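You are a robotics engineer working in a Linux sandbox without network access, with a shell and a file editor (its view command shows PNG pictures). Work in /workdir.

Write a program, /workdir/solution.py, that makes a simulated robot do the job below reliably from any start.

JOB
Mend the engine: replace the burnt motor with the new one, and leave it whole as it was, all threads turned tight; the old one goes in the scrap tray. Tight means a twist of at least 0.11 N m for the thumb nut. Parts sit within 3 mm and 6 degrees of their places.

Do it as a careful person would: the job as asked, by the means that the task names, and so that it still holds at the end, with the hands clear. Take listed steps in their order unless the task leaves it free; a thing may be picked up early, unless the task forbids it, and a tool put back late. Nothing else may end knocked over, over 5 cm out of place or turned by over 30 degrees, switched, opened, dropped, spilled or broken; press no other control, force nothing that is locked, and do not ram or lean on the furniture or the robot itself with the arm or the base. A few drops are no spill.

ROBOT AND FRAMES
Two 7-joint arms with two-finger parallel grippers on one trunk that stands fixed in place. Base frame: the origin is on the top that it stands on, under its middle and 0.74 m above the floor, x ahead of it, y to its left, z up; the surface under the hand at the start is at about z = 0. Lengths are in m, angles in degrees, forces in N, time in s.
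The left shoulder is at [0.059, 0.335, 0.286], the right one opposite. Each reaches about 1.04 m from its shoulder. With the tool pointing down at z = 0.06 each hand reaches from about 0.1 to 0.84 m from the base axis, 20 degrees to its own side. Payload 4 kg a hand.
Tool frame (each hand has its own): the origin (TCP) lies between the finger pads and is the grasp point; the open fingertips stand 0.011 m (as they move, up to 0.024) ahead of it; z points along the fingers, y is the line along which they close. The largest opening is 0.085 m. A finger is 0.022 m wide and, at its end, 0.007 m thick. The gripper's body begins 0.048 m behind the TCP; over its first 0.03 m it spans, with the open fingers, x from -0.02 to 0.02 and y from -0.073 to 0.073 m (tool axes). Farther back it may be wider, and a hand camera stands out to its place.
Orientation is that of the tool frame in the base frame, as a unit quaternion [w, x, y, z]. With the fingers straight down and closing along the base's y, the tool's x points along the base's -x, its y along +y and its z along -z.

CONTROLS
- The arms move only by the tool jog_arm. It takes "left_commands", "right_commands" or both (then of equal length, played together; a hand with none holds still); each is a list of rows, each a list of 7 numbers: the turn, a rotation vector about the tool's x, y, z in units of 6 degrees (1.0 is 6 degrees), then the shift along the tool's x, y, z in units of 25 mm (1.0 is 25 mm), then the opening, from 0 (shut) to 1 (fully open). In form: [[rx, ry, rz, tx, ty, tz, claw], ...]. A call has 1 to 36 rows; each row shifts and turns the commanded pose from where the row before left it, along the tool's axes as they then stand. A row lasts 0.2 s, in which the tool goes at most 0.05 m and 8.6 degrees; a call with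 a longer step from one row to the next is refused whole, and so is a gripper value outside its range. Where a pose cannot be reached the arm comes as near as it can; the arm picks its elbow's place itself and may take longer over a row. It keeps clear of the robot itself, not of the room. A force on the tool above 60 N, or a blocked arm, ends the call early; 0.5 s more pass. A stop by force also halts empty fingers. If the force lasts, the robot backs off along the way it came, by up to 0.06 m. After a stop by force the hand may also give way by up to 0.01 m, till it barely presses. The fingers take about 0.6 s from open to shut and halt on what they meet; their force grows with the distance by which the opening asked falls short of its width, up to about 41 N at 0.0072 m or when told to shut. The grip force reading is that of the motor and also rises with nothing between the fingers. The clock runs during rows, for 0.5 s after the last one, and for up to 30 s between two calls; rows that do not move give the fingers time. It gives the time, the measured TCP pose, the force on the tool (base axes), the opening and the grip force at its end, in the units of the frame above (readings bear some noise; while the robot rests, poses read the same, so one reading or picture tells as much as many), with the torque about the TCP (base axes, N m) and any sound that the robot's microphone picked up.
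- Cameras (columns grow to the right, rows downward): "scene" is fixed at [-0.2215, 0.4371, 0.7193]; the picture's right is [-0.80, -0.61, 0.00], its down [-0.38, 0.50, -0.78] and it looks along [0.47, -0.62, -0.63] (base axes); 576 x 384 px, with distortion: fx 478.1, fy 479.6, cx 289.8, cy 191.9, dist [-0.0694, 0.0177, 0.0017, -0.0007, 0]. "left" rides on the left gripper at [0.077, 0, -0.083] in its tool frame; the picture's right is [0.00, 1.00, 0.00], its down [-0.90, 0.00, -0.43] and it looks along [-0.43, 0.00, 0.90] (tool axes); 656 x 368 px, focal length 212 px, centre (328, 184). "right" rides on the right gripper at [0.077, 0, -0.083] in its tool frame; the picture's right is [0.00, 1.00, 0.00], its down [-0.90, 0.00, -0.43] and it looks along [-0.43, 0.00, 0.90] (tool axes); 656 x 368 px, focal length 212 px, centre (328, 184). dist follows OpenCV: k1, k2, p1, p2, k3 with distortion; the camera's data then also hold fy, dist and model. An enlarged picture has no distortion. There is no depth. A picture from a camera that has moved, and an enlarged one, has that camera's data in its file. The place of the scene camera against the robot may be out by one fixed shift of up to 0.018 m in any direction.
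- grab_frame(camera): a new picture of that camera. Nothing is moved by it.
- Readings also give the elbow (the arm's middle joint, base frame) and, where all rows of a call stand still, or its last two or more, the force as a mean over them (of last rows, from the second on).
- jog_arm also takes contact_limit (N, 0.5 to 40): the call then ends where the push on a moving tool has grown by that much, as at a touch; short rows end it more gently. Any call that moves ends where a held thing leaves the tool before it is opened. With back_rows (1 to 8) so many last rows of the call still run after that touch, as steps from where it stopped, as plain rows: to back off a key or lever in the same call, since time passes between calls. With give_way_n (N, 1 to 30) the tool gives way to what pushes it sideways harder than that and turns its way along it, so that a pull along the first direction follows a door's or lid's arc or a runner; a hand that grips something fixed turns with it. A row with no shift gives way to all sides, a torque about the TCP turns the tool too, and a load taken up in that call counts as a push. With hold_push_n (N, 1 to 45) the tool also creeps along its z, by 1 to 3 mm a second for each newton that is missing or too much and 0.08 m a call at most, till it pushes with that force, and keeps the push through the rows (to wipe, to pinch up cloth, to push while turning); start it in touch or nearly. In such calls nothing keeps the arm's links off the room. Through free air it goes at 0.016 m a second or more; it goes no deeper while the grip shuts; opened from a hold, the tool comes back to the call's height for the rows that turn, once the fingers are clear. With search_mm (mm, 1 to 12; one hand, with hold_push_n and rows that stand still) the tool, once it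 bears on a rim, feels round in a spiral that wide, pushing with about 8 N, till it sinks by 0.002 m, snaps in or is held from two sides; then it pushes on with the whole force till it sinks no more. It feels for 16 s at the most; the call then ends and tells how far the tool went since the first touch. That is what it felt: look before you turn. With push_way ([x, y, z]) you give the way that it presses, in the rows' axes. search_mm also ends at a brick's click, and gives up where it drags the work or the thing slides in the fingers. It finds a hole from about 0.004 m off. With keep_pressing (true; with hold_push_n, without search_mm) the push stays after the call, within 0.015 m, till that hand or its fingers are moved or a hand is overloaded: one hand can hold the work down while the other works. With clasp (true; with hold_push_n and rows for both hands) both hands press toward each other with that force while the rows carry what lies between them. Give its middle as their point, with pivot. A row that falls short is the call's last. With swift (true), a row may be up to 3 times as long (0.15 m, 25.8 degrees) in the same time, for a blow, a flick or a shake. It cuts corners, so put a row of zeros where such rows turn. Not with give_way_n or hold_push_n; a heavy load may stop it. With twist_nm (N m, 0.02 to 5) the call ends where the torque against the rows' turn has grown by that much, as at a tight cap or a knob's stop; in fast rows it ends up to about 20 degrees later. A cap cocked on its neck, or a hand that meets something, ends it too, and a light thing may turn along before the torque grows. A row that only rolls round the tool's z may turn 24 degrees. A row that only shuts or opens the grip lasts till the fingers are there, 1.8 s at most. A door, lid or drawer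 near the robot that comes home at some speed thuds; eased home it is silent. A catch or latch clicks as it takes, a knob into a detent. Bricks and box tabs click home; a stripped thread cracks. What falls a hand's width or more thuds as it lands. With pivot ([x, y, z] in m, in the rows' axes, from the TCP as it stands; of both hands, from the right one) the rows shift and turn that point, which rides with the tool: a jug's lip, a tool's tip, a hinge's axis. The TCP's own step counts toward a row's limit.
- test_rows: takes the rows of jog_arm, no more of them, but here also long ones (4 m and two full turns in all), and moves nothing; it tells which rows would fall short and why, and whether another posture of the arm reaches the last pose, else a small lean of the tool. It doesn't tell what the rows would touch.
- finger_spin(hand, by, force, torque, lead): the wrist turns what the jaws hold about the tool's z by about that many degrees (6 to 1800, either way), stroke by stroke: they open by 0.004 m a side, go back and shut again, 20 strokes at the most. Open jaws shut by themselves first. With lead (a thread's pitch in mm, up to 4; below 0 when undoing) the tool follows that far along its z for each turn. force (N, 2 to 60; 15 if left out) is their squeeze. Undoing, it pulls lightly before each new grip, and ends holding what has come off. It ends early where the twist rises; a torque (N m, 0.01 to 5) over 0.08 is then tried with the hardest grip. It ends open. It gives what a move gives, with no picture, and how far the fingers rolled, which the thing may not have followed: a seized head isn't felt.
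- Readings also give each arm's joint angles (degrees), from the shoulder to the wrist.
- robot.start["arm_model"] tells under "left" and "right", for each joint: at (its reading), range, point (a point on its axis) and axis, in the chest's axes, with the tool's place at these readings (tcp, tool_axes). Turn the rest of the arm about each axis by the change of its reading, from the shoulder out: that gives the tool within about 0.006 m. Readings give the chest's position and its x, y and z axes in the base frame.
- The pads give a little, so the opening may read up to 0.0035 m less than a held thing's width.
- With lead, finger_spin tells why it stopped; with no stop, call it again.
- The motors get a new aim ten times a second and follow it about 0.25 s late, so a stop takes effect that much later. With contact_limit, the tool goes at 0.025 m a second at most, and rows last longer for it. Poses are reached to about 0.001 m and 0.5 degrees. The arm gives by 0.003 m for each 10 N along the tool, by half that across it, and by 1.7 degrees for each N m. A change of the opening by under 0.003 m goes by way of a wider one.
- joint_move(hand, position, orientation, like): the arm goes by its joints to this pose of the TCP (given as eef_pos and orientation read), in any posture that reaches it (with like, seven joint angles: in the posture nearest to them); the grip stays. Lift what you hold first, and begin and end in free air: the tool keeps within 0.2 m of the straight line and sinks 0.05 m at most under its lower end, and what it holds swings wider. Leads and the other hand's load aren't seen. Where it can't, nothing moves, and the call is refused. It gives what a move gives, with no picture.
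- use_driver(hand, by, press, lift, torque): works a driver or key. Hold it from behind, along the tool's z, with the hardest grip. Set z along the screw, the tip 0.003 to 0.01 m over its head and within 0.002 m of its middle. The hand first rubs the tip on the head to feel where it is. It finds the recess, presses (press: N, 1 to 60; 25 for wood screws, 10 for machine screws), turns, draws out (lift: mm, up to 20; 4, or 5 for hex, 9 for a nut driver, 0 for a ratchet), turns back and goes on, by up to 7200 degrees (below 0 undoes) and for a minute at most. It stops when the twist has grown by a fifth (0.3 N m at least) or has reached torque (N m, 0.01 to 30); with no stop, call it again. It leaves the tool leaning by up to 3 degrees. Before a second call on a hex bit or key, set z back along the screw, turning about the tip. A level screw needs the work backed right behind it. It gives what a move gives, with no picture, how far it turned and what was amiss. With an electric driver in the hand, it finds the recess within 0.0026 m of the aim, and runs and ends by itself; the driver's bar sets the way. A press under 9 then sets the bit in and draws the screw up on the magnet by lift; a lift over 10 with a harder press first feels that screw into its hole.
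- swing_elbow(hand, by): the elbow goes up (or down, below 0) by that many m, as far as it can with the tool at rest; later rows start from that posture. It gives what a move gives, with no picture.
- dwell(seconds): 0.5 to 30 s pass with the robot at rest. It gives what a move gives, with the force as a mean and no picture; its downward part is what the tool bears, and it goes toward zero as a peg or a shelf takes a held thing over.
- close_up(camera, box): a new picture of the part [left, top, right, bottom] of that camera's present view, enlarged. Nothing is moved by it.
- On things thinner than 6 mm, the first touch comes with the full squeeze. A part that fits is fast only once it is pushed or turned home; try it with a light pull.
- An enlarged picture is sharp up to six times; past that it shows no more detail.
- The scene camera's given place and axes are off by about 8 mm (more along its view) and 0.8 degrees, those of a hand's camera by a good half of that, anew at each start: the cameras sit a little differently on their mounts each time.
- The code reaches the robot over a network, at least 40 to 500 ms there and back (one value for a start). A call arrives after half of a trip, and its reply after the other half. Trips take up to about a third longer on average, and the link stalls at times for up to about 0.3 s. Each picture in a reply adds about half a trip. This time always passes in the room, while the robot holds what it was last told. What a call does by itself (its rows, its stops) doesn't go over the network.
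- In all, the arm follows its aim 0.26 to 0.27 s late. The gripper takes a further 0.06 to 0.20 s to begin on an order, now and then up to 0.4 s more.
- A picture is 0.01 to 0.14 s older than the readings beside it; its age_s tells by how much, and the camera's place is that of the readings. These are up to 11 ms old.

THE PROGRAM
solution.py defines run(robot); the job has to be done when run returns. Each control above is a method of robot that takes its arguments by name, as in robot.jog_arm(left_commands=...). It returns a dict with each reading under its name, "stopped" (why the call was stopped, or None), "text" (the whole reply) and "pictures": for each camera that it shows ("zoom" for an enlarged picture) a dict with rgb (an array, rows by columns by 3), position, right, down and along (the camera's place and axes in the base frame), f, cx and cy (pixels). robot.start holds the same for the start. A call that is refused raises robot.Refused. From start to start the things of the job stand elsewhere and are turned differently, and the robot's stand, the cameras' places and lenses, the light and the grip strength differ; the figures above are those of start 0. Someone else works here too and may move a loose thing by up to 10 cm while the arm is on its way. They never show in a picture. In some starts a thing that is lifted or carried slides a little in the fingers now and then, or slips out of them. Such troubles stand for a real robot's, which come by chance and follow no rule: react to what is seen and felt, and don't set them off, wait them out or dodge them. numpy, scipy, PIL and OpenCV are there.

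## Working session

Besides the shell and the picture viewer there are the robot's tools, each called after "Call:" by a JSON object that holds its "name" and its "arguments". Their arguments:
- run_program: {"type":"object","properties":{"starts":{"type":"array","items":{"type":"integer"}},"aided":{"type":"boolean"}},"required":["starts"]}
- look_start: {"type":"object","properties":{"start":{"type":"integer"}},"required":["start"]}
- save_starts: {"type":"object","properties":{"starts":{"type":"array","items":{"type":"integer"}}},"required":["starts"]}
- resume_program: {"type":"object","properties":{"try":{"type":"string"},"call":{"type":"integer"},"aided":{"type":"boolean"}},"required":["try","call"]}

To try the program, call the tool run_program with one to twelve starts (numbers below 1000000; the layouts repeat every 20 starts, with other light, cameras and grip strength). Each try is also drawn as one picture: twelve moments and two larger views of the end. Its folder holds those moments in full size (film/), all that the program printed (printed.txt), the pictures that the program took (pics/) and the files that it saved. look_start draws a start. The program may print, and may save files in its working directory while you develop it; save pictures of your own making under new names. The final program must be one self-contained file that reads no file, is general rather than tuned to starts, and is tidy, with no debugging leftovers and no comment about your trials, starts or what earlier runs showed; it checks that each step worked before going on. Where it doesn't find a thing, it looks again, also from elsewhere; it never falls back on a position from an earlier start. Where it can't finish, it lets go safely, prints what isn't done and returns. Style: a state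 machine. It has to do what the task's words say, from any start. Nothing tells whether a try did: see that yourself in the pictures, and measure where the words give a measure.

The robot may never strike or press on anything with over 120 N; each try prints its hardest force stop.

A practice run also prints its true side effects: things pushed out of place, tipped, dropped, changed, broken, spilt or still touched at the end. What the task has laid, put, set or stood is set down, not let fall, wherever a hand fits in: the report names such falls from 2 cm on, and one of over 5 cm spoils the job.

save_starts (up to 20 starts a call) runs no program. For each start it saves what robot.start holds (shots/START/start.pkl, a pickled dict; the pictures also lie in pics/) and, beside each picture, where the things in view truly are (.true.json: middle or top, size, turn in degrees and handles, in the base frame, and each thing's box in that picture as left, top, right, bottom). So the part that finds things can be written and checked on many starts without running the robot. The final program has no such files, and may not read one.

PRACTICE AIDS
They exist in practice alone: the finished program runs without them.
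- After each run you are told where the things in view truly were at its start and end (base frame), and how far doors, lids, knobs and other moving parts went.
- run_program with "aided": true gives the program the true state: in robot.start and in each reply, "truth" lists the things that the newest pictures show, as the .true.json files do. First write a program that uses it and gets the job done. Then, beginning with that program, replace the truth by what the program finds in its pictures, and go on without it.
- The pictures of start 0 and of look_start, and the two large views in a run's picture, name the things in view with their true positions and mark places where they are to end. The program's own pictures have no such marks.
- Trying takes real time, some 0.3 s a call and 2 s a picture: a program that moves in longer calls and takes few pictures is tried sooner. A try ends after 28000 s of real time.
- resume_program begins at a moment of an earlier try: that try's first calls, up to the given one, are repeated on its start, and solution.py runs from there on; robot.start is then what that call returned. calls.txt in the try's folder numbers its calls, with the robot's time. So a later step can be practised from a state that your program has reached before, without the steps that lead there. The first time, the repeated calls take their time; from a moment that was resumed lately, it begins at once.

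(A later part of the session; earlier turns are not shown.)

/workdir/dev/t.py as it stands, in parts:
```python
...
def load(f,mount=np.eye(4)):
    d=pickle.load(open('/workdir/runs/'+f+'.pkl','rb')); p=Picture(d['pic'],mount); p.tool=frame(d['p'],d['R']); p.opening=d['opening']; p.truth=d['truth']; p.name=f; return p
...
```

View /workdir/dev/m1.png

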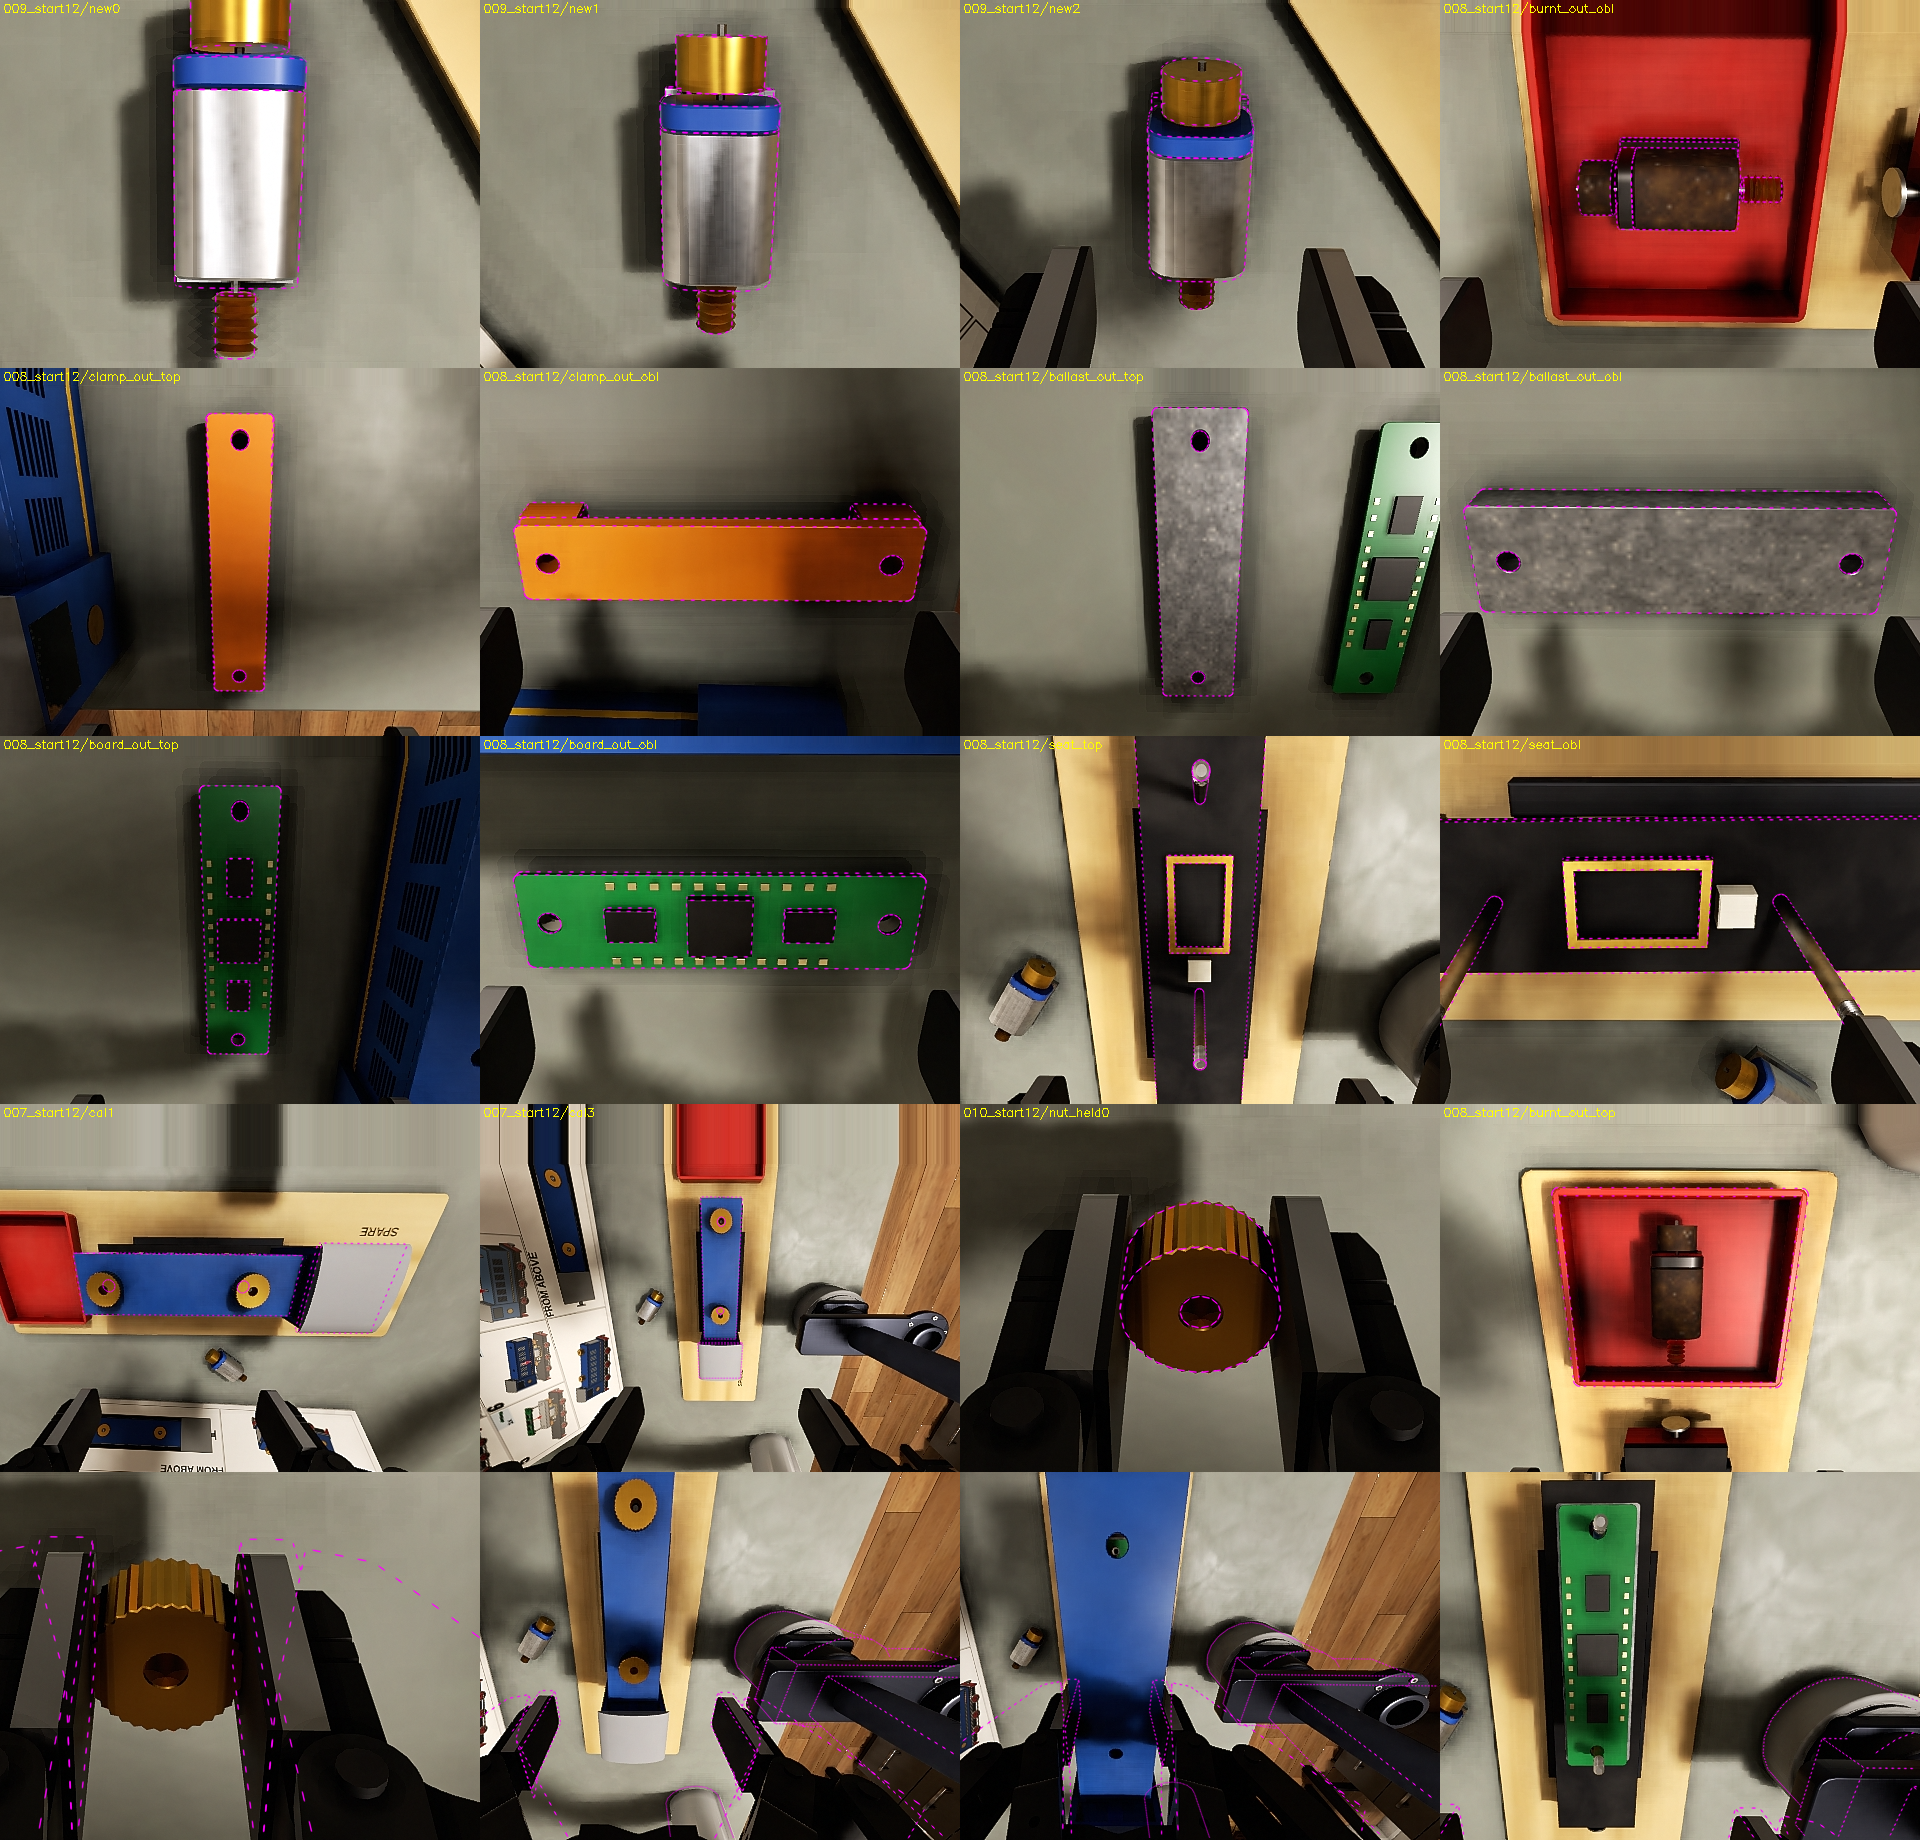

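```bash
cd /workdir; python3 - <<'E'
import pickle,numpy as np
d=pickle.load(open('shots/12/start.pkl','rb'))
a=d['arm_model']['left']; print(a if len(str(a))<1500 else str(a)[:1500])
E
grep -h "test_rows\|in reach\|short" runs/00[2-6]*/printed.txt runs/00[2-6]*/log.txt 2>/dev/null | cut -c1-330 | sed 's/[0-9.]\+/N/g' | sort | uniq -c | sort -rn | head -8; python3 -c "
import json,glob
for t in json.load(open(glob.glob('shots/12/pics/*left.true.json')[0])) if 1 else 0: print(t)" | head -5
```

```text
{'at': [38.05, 43.66, 3.4, 41.27, -2.35, 95.11, 144.18], 'range': [[-175.0, 175.0], [-126.0, 126.0], [-175.0, 175.0], [2.0, 145.0], [-175.0, 175.0], [-117.0, 117.0], [-175.0, 175.0]], 'point': [[0.06, 0.33, -0.1283], [0.0633, 0.3342, 0.0], [0.1816, 0.2497, 0.1522], [0.2923, 0.155, 0.3042], [0.457, 0.0284, 0.3225], [0.5425, -0.0334, 0.3319], [0.5424, -0.0336, 0.1645]], 'axis': [[0.0, 0.0, -1.0], [0.6163, 0.7875, 0.0], [0.5437, -0.4255, 0.7234], [0.5815, 0.8125, 0.0409], [0.8079, -0.5826, 0.0891], [0.5849, 0.8111, 0.0001], [0.0001, 0.0001, -1.0]], 'slides': [False, False, False, False, False, False, False], 'tcp': [0.5424, -0.0336, 0.0224], 'tool_axes': [[-1.0, -0.0004, -0.0001], [-0.0004, 1.0, 0.0001], [0.0001, 0.0001, -1.0]]}
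      9 N [N, -N, N] every row is in reach
      6 N [N, N, N] every row is in reach
      3 N [N, N, N] left hand would fall short: row N, N (row N: joint N, N at its end (N is at the shoulder); short by N m and N degrees; no clear posture reaches the last pose from here; it does with the tool turned by [N, N, N] degrees about the base axes)
      2 N [N, N, N] left hand would fall short: row N (row N: the arm would meet the robot's body; short by N m and N degrees; no clear posture reaches the last pose from here)
      2 N [N, N, N] left hand would fall short: row N (row N: joint N at its end (N is at the shoulder); short by N m and N degrees; no clear posture reaches the last pose from here; it does with the tool turned by [N, N, N] degrees about the base axes)
      1 N [N, N, N] left hand would fall short: row N, N (row N: joint N at its end (N is at the shoulder); short by N m and N degrees; no clear posture reaches the last pose from here; it does with the tool turned by [N, N, N] degrees about the base axes)
      1 N [N, N, N] left hand would fall short: row N (row N: the arm would meet the robot's body; short by N m and N degrees; no clear posture reaches the last pose from here; it does with the tool turned by [-N, N, N] degrees about the base axes)
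      1 N [N, N, N] left hand would fall short: row N (row N: joint N, N at its end (N is at the shoulder); short by N m and N degrees; no clear posture reaches the last pose from here; it does with the tool turned by [N, N, N] degrees about the base axes)
time_s
things
```

```bash
cd /workdir; ls; ls src dev runs; cat src/a_geometry.py src/b_shapes.py
```

```text
dev
pics
runs
shots
solution.py
src
start0
dev:
a4.py
e1.py
e2.py
e3.py
e4.py
e5.py
e6.py
e7.py
e8.py
e9.py
lib0.py
lib1.py
m1.png
m2.png
montage.py
mounts.pkl
ortho.py
t.py
t1.py
t2.py
t3.py
t4.py
v.py

runs:
002_start19
003_start19
004_start19
005_start19
005_start6
006_start5
007_start12
007_start19
007_start2
007_start6
008_start12
009_start12
010_start12
011_start19
011_start2
011_start6

src:
a_geometry.py
b_shapes.py
c_parts.py
d_vision.py
"""Replaces the burnt motor of a model engine with the new one.

The left hand does the work and finds everything with its own camera, by
matching simple 3-D shapes of the parts to the pictures.  Lengths are in
metres and angles in degrees; a pose is a 4 x 4 matrix in the base frame.
"""
import cv2
import numpy as np
from scipy.optimize import least_squares
from scipy.spatial.transform import Rotation

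UP = np.array([0.0, 0.0, 1.0])


class Trouble(Exception):
    """A step did not work out."""


# ---------------------------------------------------------------- geometry

def turn(vector):
    return Rotation.from_rotvec(np.radians(np.asarray(vector, float))).as_matrix()


def turn_of(matrix):
    return np.degrees(Rotation.from_matrix(matrix).as_rotvec())


def frame(place=(0, 0, 0), axes=np.eye(3)):
    pose = np.eye(4)
    pose[:3, :3], pose[:3, 3] = axes, place
    return pose


def shift(x=0.0, y=0.0, z=0.0, yaw=0.0):
    return frame((x, y, z), turn((0, 0, yaw)))


def twist(step):
    return frame(step[:3], turn(step[3:]))


def inverse(pose):
    return frame(-pose[:3, :3].T @ pose[:3, 3], pose[:3, :3].T)


def carry(pose, points):
    return np.asarray(points, float) @ pose[:3, :3].T + pose[:3, 3]


def heading(pose):
    return np.degrees(np.arctan2(pose[1, 0], pose[0, 0]))


def tilt(pose):
    return np.degrees(np.arccos(np.clip(pose[2, 2], -1, 1)))


def wrap(angle):
    return (angle + 180) % 360 - 180


def apart(a, b):
    """The distance and the angle between two poses."""
    step = inverse(a) @ b
    return np.linalg.norm(step[:3, 3]), np.linalg.norm(turn_of(step[:3, :3]))


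def unit(vectors):
    return vectors / np.maximum(np.linalg.norm(vectors, axis=-1, keepdims=True), 1e-12)


# ------------------------------------------------------------------ shapes

def ring(radius, x=0.0, y=0.0, corners=20):
    angles = np.arange(corners) * 2 * np.pi / corners
    return np.c_[x + radius * np.cos(angles), y + radius * np.sin(angles)]


def oblong(x0, x1, y0, y1, radius=0.0):
    if not radius:
        return np.array([[x1, y1], [x0, y1], [x0, y0], [x1, y0]], float)
    centres = oblong(x0 + radius, x1 - radius, y0 + radius, y1 - radius)
    angles = np.radians(np.arange(4)[:, None] * 90 + np.arange(0, 91, 22.5))
    arcs = centres[:, None] + radius * np.stack([np.cos(angles), np.sin(angles)], -1)
    return arcs.reshape(-1, 2)


ALONG_X = frame(axes=np.array([[0, 0, 1], [1, 0, 0], [0, 1, 0]], float))


class Solid:
    """A convex outline (mm), drawn out from low to high along the z of its frame."""

    def __init__(self, outline, low, high, colour=None, axes=np.eye(4), holes=(), weight=1.0):
        self.outline = np.asarray(outline, float) / 1000
        self.low, self.high = low / 1000, high / 1000
        self.holes = [np.asarray(hole, float) / 1000 for hole in holes]
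        self.colour, self.axes, self.weight = colour, axes, weight
        along = unit(np.roll(self.outline, -1, 0) - self.outline)
        self.sides = np.c_[along[:, 1], -along[:, 0], np.zeros(len(along))]
        normals = np.vstack([self.sides, UP, -UP])
        offsets = np.r_[(self.sides[:, :2] * self.outline).sum(1), self.high, -self.low]
        self.normals = normals @ axes[:3, :3].T
        self.offsets = offsets + self.normals @ axes[:3, 3]

    def gap(self, points):
        """How far the points lie outside; below zero inside."""
        return (points @ self.normals.T - self.offsets).max(-1)

    def hides(self, points, eye):
        """Whether the solid stands between each point and the eye."""
        depth = points @ self.normals.T - self.offsets + 0.0004
        rate = (eye - points) @ self.normals.T
        at = -depth / np.where(abs(rate) < 1e-12, 1e-12, rate)
        enters = np.where(rate < -1e-12, at, 0).max(1)
        leaves = np.where(rate >= -1e-12, at, 1).min(1)
        return np.maximum(enters, 0) < np.minimum(leaves, 1)

    def edges(self, step):
        """Rows of: point, direction, the two faces' normals, outline only, weight."""
        rows = []

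        def line(a, b, first, second, soft=False, weight=1.0):
            length = np.linalg.norm(b - a)
            count = max(1, round(length / step))
            for k in range(count):
                rows.append([*(a + (b - a) * (k + 0.5) / count), *unit(b - a), *first, *second,
                             soft, weight * self.weight * min(1.0, 2 * length / count / step)])

        for k, corner in enumerate(self.outline):
            following = self.outline[(k + 1) % len(self.outline)]
            for level, face in ((self.high, UP), (self.low, -UP)):
                line(np.r_[corner, level], np.r_[following, level], face, self.sides[k])
            line(np.r_[corner, self.low], np.r_[corner, self.high], self.sides[k - 1],
                 self.sides[k], self.sides[k - 1] @ self.sides[k] > 0.7)
        for hole in self.holes:
            for a, b in zip(hole, np.roll(hole, -1, 0)):
                for level, face in ((self.high, UP), (self.low, -UP)):
                    line(np.r_[a, level], np.r_[b, level], face, face, weight=1.5)
        return self.placed(np.array(rows), 4)

    def faces(self, step):
        """Rows of: point, normal."""
        rows = []
        least, most = self.outline.min(0), self.outline.max(0)
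        grid = [np.linspace(a, b, 2 * max(2, round((b - a) / step)) + 1)[1::2]
                for a, b in zip([*least, self.low], [*most, self.high])]
        for point in ((x, y) for x in grid[0] for y in grid[1]):
            inside = (self.sides[:, :2] * (point - self.outline)).sum(1).max() < -0.0008
            if inside and not any(np.all(abs(point - h.mean(0)) < np.ptp(h, axis=0) / 2 + 0.001)
                                  for h in self.holes):
                rows += [[*point, self.high, *UP], [*point, self.low, *-UP]]
        loop = np.vstack([self.outline, self.outline[:1]])
        way = np.r_[0, np.cumsum(np.linalg.norm(np.diff(loop, axis=0), axis=1))]
        for at in np.arange(step / 2, way[-1], step):
            point = [np.interp(at, way, loop[:, k]) for k in (0, 1)]
            rows += [[*point, z, *self.sides[np.searchsorted(way, at) - 1]] for z in grid[2]]
        return self.placed(np.array(rows), 2)

    def placed(self, rows, triples):
        for k in range(0, 3 * triples, 3):
            rows[:, k:k + 3] = rows[:, k:k + 3] @ self.axes[:3, :3].T
        rows[:, :3] += self.axes[:3, 3]
        return rows


def box(x0, x1, y0, y1, z0, z1, colour=None, radius=0.0, **more):
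    return Solid(oblong(x0, x1, y0, y1, radius), z0, z1, colour, **more)


class Shape:
    """Solids that make up a thing, with points on its edges and on its coloured faces."""

    def __init__(self, *solids, step=0.003):
        self.solids = solids
        edges = [self.outer(s, s.edges(step)) for s in solids if s.weight]
        self.edges = np.vstack(edges) if edges else np.zeros((0, 14))
        faces = [(s.colour, self.outer(s, s.faces(1.6 * step))) for s in solids if s.colour]
        self.faces = np.vstack([rows for _, rows in faces]) if faces else np.zeros((0, 6))
        self.colours = np.array([colour for colour, rows in faces for _ in rows])

    def outer(self, solid, rows):
        """The rows whose points are not buried in another solid."""
        keep = np.ones(len(rows), bool)
        for other in self.solids:
            if other is not solid:
                keep &= other.gap(rows[:, :3]) > -0.0002
        return rows[keep]

    def gap(self, pose, points):
        local = carry(inverse(pose), points)
        return np.min([solid.gap(local) for solid in self.solids], 0)

    def hides(self, pose, points, eye):
        back = inverse(pose)
        local, eye = carry(back, points), carry(back, eye)
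        return np.any([solid.hides(local, eye) for solid in self.solids], 0)
```

```bash
cd /workdir; cat src/c_parts.py src/d_vision.py
```

```text
# The engine's frame lies on the table midway between the two studs, with x toward
# the engine's front.  A part's frame lies in the middle of its foot.
STUD = 48
STUD_TIP = 0.115


def stud_holes(radius):
    return [ring(radius, x, corners=14) for x in (-STUD, STUD)]


def nut_solids(x=0, z=0):
    return (Solid(ring(10.7, x), z + 6, z + 16, 'brass', holes=[ring(2.7, x, corners=12)]),
            Solid(ring(6, x, corners=12), z, z + 6, weight=0))


def studs(low):
    return [Solid(ring(2.5, x, corners=12), low, 115, weight=2) for x in (-STUD, STUD)]


def motor_shape(can, band, wheel):
    outline = oblong(-12, 12, 4, 26, 6.5)
    return Shape(box(-20, 20, -12, 12, 0, 3.5, weight=0.5),
                 Solid(outline, -19, 14, can, ALONG_X),
                 Solid(outline, 14, 19, band, ALONG_X),
                 Solid(ring(9, 0, 15), 21, 31, wheel, ALONG_X),
                 Solid(ring(4, 0, 15, 12), -33, -21, 'brown', ALONG_X, weight=0.5), step=0.002)


NUT = Shape(*nut_solids(), step=0.002)
NEW_MOTOR = motor_shape('grey', 'blue', 'brass')
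BURNT_MOTOR = motor_shape('dark', 'dark', 'dark')
CLAMP = Shape(box(-56, 56, -12, 12, 10, 15, 'orange', 2, holes=stud_holes(3.25)),
              box(-56, -39, -12, 12, 0, 10, weight=0.3), box(39, 56, -12, 12, 0, 10, weight=0.3))
BALLAST = Shape(box(-58, 58, -17, 17, 0, 12, 'grey', 2, holes=stud_holes(3.25)))
CIRCUIT = Shape(box(-56, 56, -15, 15, 7, 9, 'green', 2, holes=stud_holes(3.25)),
                box(-9, 9, -9, 9, 9, 12, weight=0.5), box(-32, -18, -5, 5, 9, 11, weight=0.5),
                box(18, 32, -5, 5, 9, 11, weight=0.5), box(-54, 54, -12, 12, 0, 7, weight=0))
BODY = Shape(box(-86, 69.5, -21, 21, 0, 63, 'blue', holes=stud_holes(4.25)),
             box(-135, -86, -26, 26, 0, 77, weight=0),
             box(-136, -85, -28, 28, 77, 81, 'grey', weight=0.4), step=0.004)
NUT_PAIR = Shape(*nut_solids(-STUD, 106), *nut_solids(STUD, 106),
                 box(-86, 69.5, -21, 21, 60, 106, 'blue', weight=0), step=0.002)
CHASSIS = Shape(box(-136.5, 73.5, -28, 28, 40, 43, 'dark'), box(-145, 82, -24, 24, 9, 40, weight=0),
                box(-24, 24, -16, 16, 43, 45.5, holes=[oblong(-20.5, 20.5, -12.5, 12.5)]), *studs(43))
TRAY = Shape(box(-45, 45, -54, 54, 9, 29, 'red', 3, holes=[oblong(-42, 42, -51, 51)]), step=0.005)
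SERVICE_BOARD = Shape(box(-266, 204, -75, 75, 0, 9, 'wood', 3), step=0.008)
RAILS = Shape(box(-113, 51, -38, 38, 9, 20, weight=0))
ROBOT_FOOT = Shape(Solid(ring(48), 0, 90, weight=0), box(-90, 52, -30, 30, 70, 105, weight=0),
                   box(-120, 25, -20, 20, 105, 500, weight=0),
                   Solid(ring(52, 60, 330), 0, 330, weight=0), Solid(ring(52, 60, -330), 0, 330, weight=0))


def fingertip(opening):
    """How far the fingertips stand ahead of the tool's origin."""
    return np.sqrt(0.0575 ** 2 - (opening / 2 - 0.0057) ** 2) - 0.033


def gripper(opening):
    """The hand's shape in the tool frame."""
    half, end = 500 * opening, 1000 * fingertip(opening)
    links = np.array([[half + 7, end - 12], [half, end - 38], [12, -60], [40, -66],
                      [half / 2 + 52, -48], [half + 15, end - 15]])
    return Shape(box(-11, 11, half, half + 7.5, end - 38, end, weight=0),
                 box(-11, 11, -half - 7.5, -half, end - 38, end, weight=0),
                 Solid(links, -17, 17, axes=ALONG_X, weight=0),
                 Solid(links[::-1] * (-1, 1), -17, 17, axes=ALONG_X, weight=0),
                 box(-30, 30, -43, 43, -90, -50, weight=0), Solid(ring(46, corners=12), -330, -90, weight=0))


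CAMERA_HOUSINGS = Shape(box(30, 100, -24, 24, -130, -70, weight=0), box(30, 80, -48, 48, -195, -150, weight=0))

# ------------------------------------------------------------------ vision

HUES = {'blue': (200, 245, 0.45), 'green': (105, 170, 0.3), 'orange': (15, 45, 0.6),
        'brass': (22, 66, 0.5), 'brown': (5, 42, 0.5), 'red': (-18, 12, 0.5),
        'wood': (28, 58, 0.25)}


class Picture:
    """One picture, the pose of its camera, and the things that may block its view."""

    def __init__(self, data, mount, blockers=()):
        self.rgb = np.ascontiguousarray(data['rgb'])
        self.given = frame(data['position'], np.c_[data['right'], data['down'], data['along']])
        self.pose = self.given @ mount
        self.focal, self.centre = data['f'], np.array([data['cx'], data['cy']]) - 0.5
        self.size = np.array(self.rgb.shape[1::-1])
        self.blockers = list(blockers)
        self.maps = {}

    @property
    def eye(self):
        return self.pose[:3, 3]

    def project(self, points):
        local = (points - self.eye) @ self.pose[:3, :3]
        return self.centre + self.focal * local[..., :2] / np.maximum(local[..., 2:], 1e-3)

    def shows(self, pixels):
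        return np.all((pixels > 2) & (pixels < self.size - 3), -1)

    def clear(self, points):
        """Whether each point is in the picture with nothing known in front of it."""
        seen = self.shows(self.project(points))
        for shape, pose in self.blockers:
            seen &= ~shape.hides(pose, points, self.eye)
        return seen

    def on_level(self, pixels, z):
        rays = np.c_[(pixels - self.centre) / self.focal, np.ones(len(pixels))] @ self.pose[:3, :3].T
        return self.eye + rays * ((z - self.eye[2]) / np.minimum(rays[:, 2], -1e-3))[:, None]

    def pixels_per_metre(self, point):
        return self.focal / max((point - self.eye) @ self.pose[:3, 2], 0.03)

    @staticmethod
    def sample(image, pixels):
        flat = pixels.reshape(-1, 2).astype(np.float32)
        padded = np.resize(flat, (-(-max(len(flat), 1) // 1024), 1024, 2)) if len(flat) else \
            np.zeros((1, 1, 2), np.float32)
        values = cv2.remap(image, padded, None, cv2.INTER_LINEAR)
        return values.reshape(-1, *image.shape[2:])[:len(flat)].reshape(*pixels.shape[:-1], *image.shape[2:])

    def slopes(self, blur):
        """Products of the colour slopes, scaled so that a sharp step gives its height squared."""
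        blur = round(1.4 ** round(np.log(max(blur, 0.9)) / np.log(1.4)), 2)
        if blur not in self.maps:
            smooth = cv2.GaussianBlur(np.log(self.rgb.astype(np.float32) + 20), (0, 0), blur)
            scale = np.hypot(blur, 0.8) * 2.5 / 8
            dx = cv2.Sobel(smooth, cv2.CV_32F, 1, 0, scale=scale)
            dy = cv2.Sobel(smooth, cv2.CV_32F, 0, 1, scale=scale)
            self.maps[blur] = np.dstack([(dx * dx).mean(2), (dx * dy).mean(2), (dy * dy).mean(2)])
        return self.maps[blur]

    def steps(self, pixels, across, blur):
        """The squared colour steps across and along lines through the pixels."""
        xx, xy, yy = np.moveaxis(self.sample(self.slopes(blur), pixels), -1, 0)
        nx, ny = across[..., 0], across[..., 1]
        over = xx * nx * nx + 2 * xy * nx * ny + yy * ny * ny
        return over, xx + yy - over

    def edginess(self, pixels, across, blur):
        over, along = self.steps(pixels, across, blur)
        return (over - along) / (over + along + 0.015)

    def likeness(self, colour):
        """How much each pixel looks like the colour, from 0 to 1."""
        if colour not in self.maps:
            smooth = cv2.GaussianBlur(self.rgb.astype(np.float32) / 255, (0, 0), 1.0)
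            hue, saturation, value = cv2.split(cv2.cvtColor(smooth, cv2.COLOR_RGB2HSV))
            saturation = saturation * value / (value + 0.015)
            if colour == 'grey':
                like = np.clip((0.42 - saturation) / 0.12, 0, 1) * np.clip((value - 0.07) / 0.05, 0, 1)
            elif colour == 'dark':
                like = np.clip((0.45 - value) / 0.15, 0, 1)
            else:
                low, high, least = HUES[colour]
                inside = (high - low) / 2 - abs(wrap(hue - (low + high) / 2))
                like = np.clip(inside / 6 + 1, 0, 1) * np.clip((saturation - least) / 0.12 + 1, 0, 1)
            self.maps[colour] = like.astype(np.float32)
        return self.maps[colour]


def facing(edges, eye):
    """Which edges face an eye (or each of many) that is given in the shape's frame."""
    sight = eye[..., None, :] - edges[:, :3]
    first, second = (sight * edges[:, 6:9]).sum(-1) > 0, (sight * edges[:, 9:12]).sum(-1) > 0
    return np.where(edges[:, 12] > 0, first ^ second, first | second)


def seen_edges(shape, pose, picture):
    edges = shape.edges[facing(shape.edges, carry(inverse(pose), picture.eye))]
    points = carry(pose, edges[:, :3])
    return edges[picture.clear(points) & ~shape.hides(pose, points, picture.eye)]


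def drawn(picture, points, directions):
    """Pixels of points on lines, the lines' normals there, and how little they are foreshortened."""
    pixels = picture.project(points)
    along = picture.project(points + 0.0005 * directions) - pixels
    full = np.linalg.norm(np.cross(unit(points - picture.eye), directions), axis=-1)
    return pixels, unit(along)[..., ::-1] * (1, -1), full


def match(shape, pose, pictures):
    """How well the edges and the colours of a shape at a pose agree with the pictures, 0 to 1."""
    marks = []
    for picture in pictures:
        edges = seen_edges(shape, pose, picture)
        if len(edges) < 12:
            continue
        pixels, across, full = drawn(picture, carry(pose, edges[:, :3]), edges[:, 3:6] @ pose[:3, :3].T)
        blur = 0.0003 * picture.pixels_per_metre(pose[:3, 3])
        edge = np.average(picture.edginess(pixels, across, blur), weights=edges[:, 13] * full + 1e-9)
        marks.append(max(edge, 0) * (0.2 + 0.8 * colour_match(shape, pose, picture)))
    return float(np.mean(marks)) if marks else 0.0


def colour_match(shape, pose, picture):
    points = carry(pose, shape.faces[:, :3])
    square = (unit(picture.eye - points) * (shape.faces[:, 3:] @ pose[:3, :3].T)).sum(1)
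    seen = (square > 0.3) & picture.clear(points) & ~shape.hides(pose, points, picture.eye)
    marks = [picture.sample(picture.likeness(colour),
                            picture.project(points[seen & (shape.colours == colour)])).mean()
             for colour in set(shape.colours[seen])]
    return float(np.mean(marks)) if marks else 0.5


def refine(shape, pose, pictures, freedom, reach=0.003):
    """Moves a shape's edges onto those of the pictures.

    freedom is the doubt about the pose, in its own frame: three lengths in mm, three angles.
    """
    doubt = np.r_[np.array(freedom[:3]) / 1000, freedom[3:]]
    moved = np.zeros(6)
    for width in np.geomspace(reach, 0.00035, 2 + int(2.5 * np.log(reach / 0.00035))):
        rates, offsets, strengths, weights, spreads = [], [], [], [], []
        for picture in pictures:
            edges = seen_edges(shape, pose, picture)
            if not len(edges):
                continue
            points = carry(pose, edges[:, :3])
            pixels, across, full = drawn(picture, points, edges[:, 3:6] @ pose[:3, :3].T)
            scale = picture.pixels_per_metre(points.mean(0))
            spread = max(width * scale, 0.9)
            push = np.stack([((picture.project(points + 1e-4 * axis) - pixels) * across).sum(1) / 1e-4
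                             for axis in pose[:3, :3].T], 1)
            ladder = np.linspace(-2.5, 2.5, 25) * spread
            over, along = picture.steps(pixels[:, None] + ladder[:, None] * across[:, None],
                                        across[:, None], spread / 3.5)
            size = np.sqrt(np.maximum(over, 0))
            before, at, after = size[:, :-2], size[:, 1:-1], size[:, 2:]
            peak = (at >= before) & (at > after)
            rest = 0.5 * (before - after) / np.minimum(before - 2 * at + after, -1e-9)
            strength = np.clip((over - along) / (over + along + 0.03), 0, 1)[:, 1:-1] * peak
            rates.append(np.c_[push, np.radians(np.cross(edges[:, :3], push))] / spread)
            offsets.append((ladder[1:-1] + rest * peak * (ladder[1] - ladder[0])) / spread)
            strengths.append(strength ** 2)
            weights.append(edges[:, 13] * full)
        if not rates:
            break
        rates, offsets, strengths = np.vstack(rates), np.vstack(offsets), np.vstack(strengths)
        weights, step = np.concatenate(weights), np.zeros(6)
        for _ in range(8):
            pull = strengths * np.exp(-0.5 * (offsets - (rates @ step)[:, None]) ** 2)
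            pull *= (weights / (pull.sum(1) + 0.15))[:, None]
            normal = 0.3 * (rates.T * pull.sum(1)) @ rates + np.diag(doubt ** -2.0)
            step = np.linalg.solve(normal, 0.3 * rates.T @ (pull * offsets).sum(1) - moved / doubt ** 2)
        pose, moved = pose @ twist(step), moved + step
    return pose


def rough_marks(shape, poses, picture, blur):
    """A quick, blurred match of many poses to one picture."""
    edges = shape.edges[np.random.default_rng(0).permutation(len(shape.edges))]
    middle = carry(inverse(poses[len(poses) // 2]), picture.eye)
    top = poses[0][2, :3]
    edges = edges[np.where(edges[:, 12] > 0, facing(edges, middle),
                           np.maximum(edges[:, 6:9] @ top, edges[:, 9:12] @ top) > 0.6)]
    edges = edges[~shape.hides(np.eye(4), edges[:, :3], top)][:70]
    faces = np.flatnonzero(shape.faces[:, 3:] @ top > 0.6)
    faces = faces[~shape.hides(np.eye(4), shape.faces[faces, :3], top)]
    pixel_blur = blur * picture.pixels_per_metre(poses[:, :3, 3].mean(0))
    marks = []
    for some in np.array_split(poses, 1 + len(poses) // 4000):
        axes, places = some[:, :3, :3].transpose(0, 2, 1), some[:, None, :3, 3]
        pixels, across, _ = drawn(picture, edges[:, :3] @ axes + places, edges[:, 3:6] @ axes)
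        edge = picture.edginess(pixels, across, pixel_blur) @ edges[:, 13] / edges[:, 13].sum()
        colours = []
        for colour in sorted(set(shape.colours[faces])):
            points = shape.faces[faces[shape.colours[faces] == colour], :3]
            points = points[::1 + len(points) // 14]
            colours.append(picture.sample(picture.likeness(colour),
                                          picture.project(points @ axes + places)).mean(1))
        marks.append((np.maximum(edge, 0) + 0.1) * (0.1 + (np.prod(colours, 0) if colours else 1)))
    return np.concatenate(marks)


def best_of(shape, guesses, pictures, freedom, blur=0.002, keep=5):
    """Refines the most likely of many guessed poses; gives (mark, pose) pairs, the best first.

    guesses is a list of arrays of poses; those of one array have the same side up.
    """
    found = []
    for poses in (poses for poses in guesses if len(poses)):
        marks = rough_marks(shape, poses, pictures[0], blur)
        for _ in range(keep):
            k = marks.argmax()
            if marks[k] <= 0:
                break
            found.append((marks[k], poses[k]))
            near = np.linalg.norm(poses[:, :3, 3] - poses[k, :3, 3], axis=1) < 3 * blur
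            alike = (poses[:, :3, :3] * poses[k, :3, :3]).sum((1, 2)) > 2.9
            marks = np.where(near & alike, 0, marks)
    found.sort(key=lambda pair: -pair[0])
    poses = [refine(shape, pose, pictures, freedom, 1.2 * blur) for _, pose in found[:3 * keep]]
    return sorted(((match(shape, pose, pictures), pose) for pose in poses), key=lambda pair: -pair[0])


def lattice(places, yaws, rest=np.eye(4)):
    """The poses of a thing that lies as in rest, at every one of the places and yaws."""
    poses = np.tile(np.array([shift(yaw=yaw) @ rest for yaw in yaws]), (len(places), 1, 1))
    poses[:, :3, 3] += np.repeat(places, len(yaws), 0)
    return poses


def disc(centre, radius, step):
    line = np.arange(-int(radius / step), int(radius / step) + 1) * step
    offsets = np.stack(np.meshgrid(line, line, [0.0]), -1).reshape(-1, 3)
    return np.asarray(centre, float) + offsets[np.linalg.norm(offsets, axis=1) <= radius]
```

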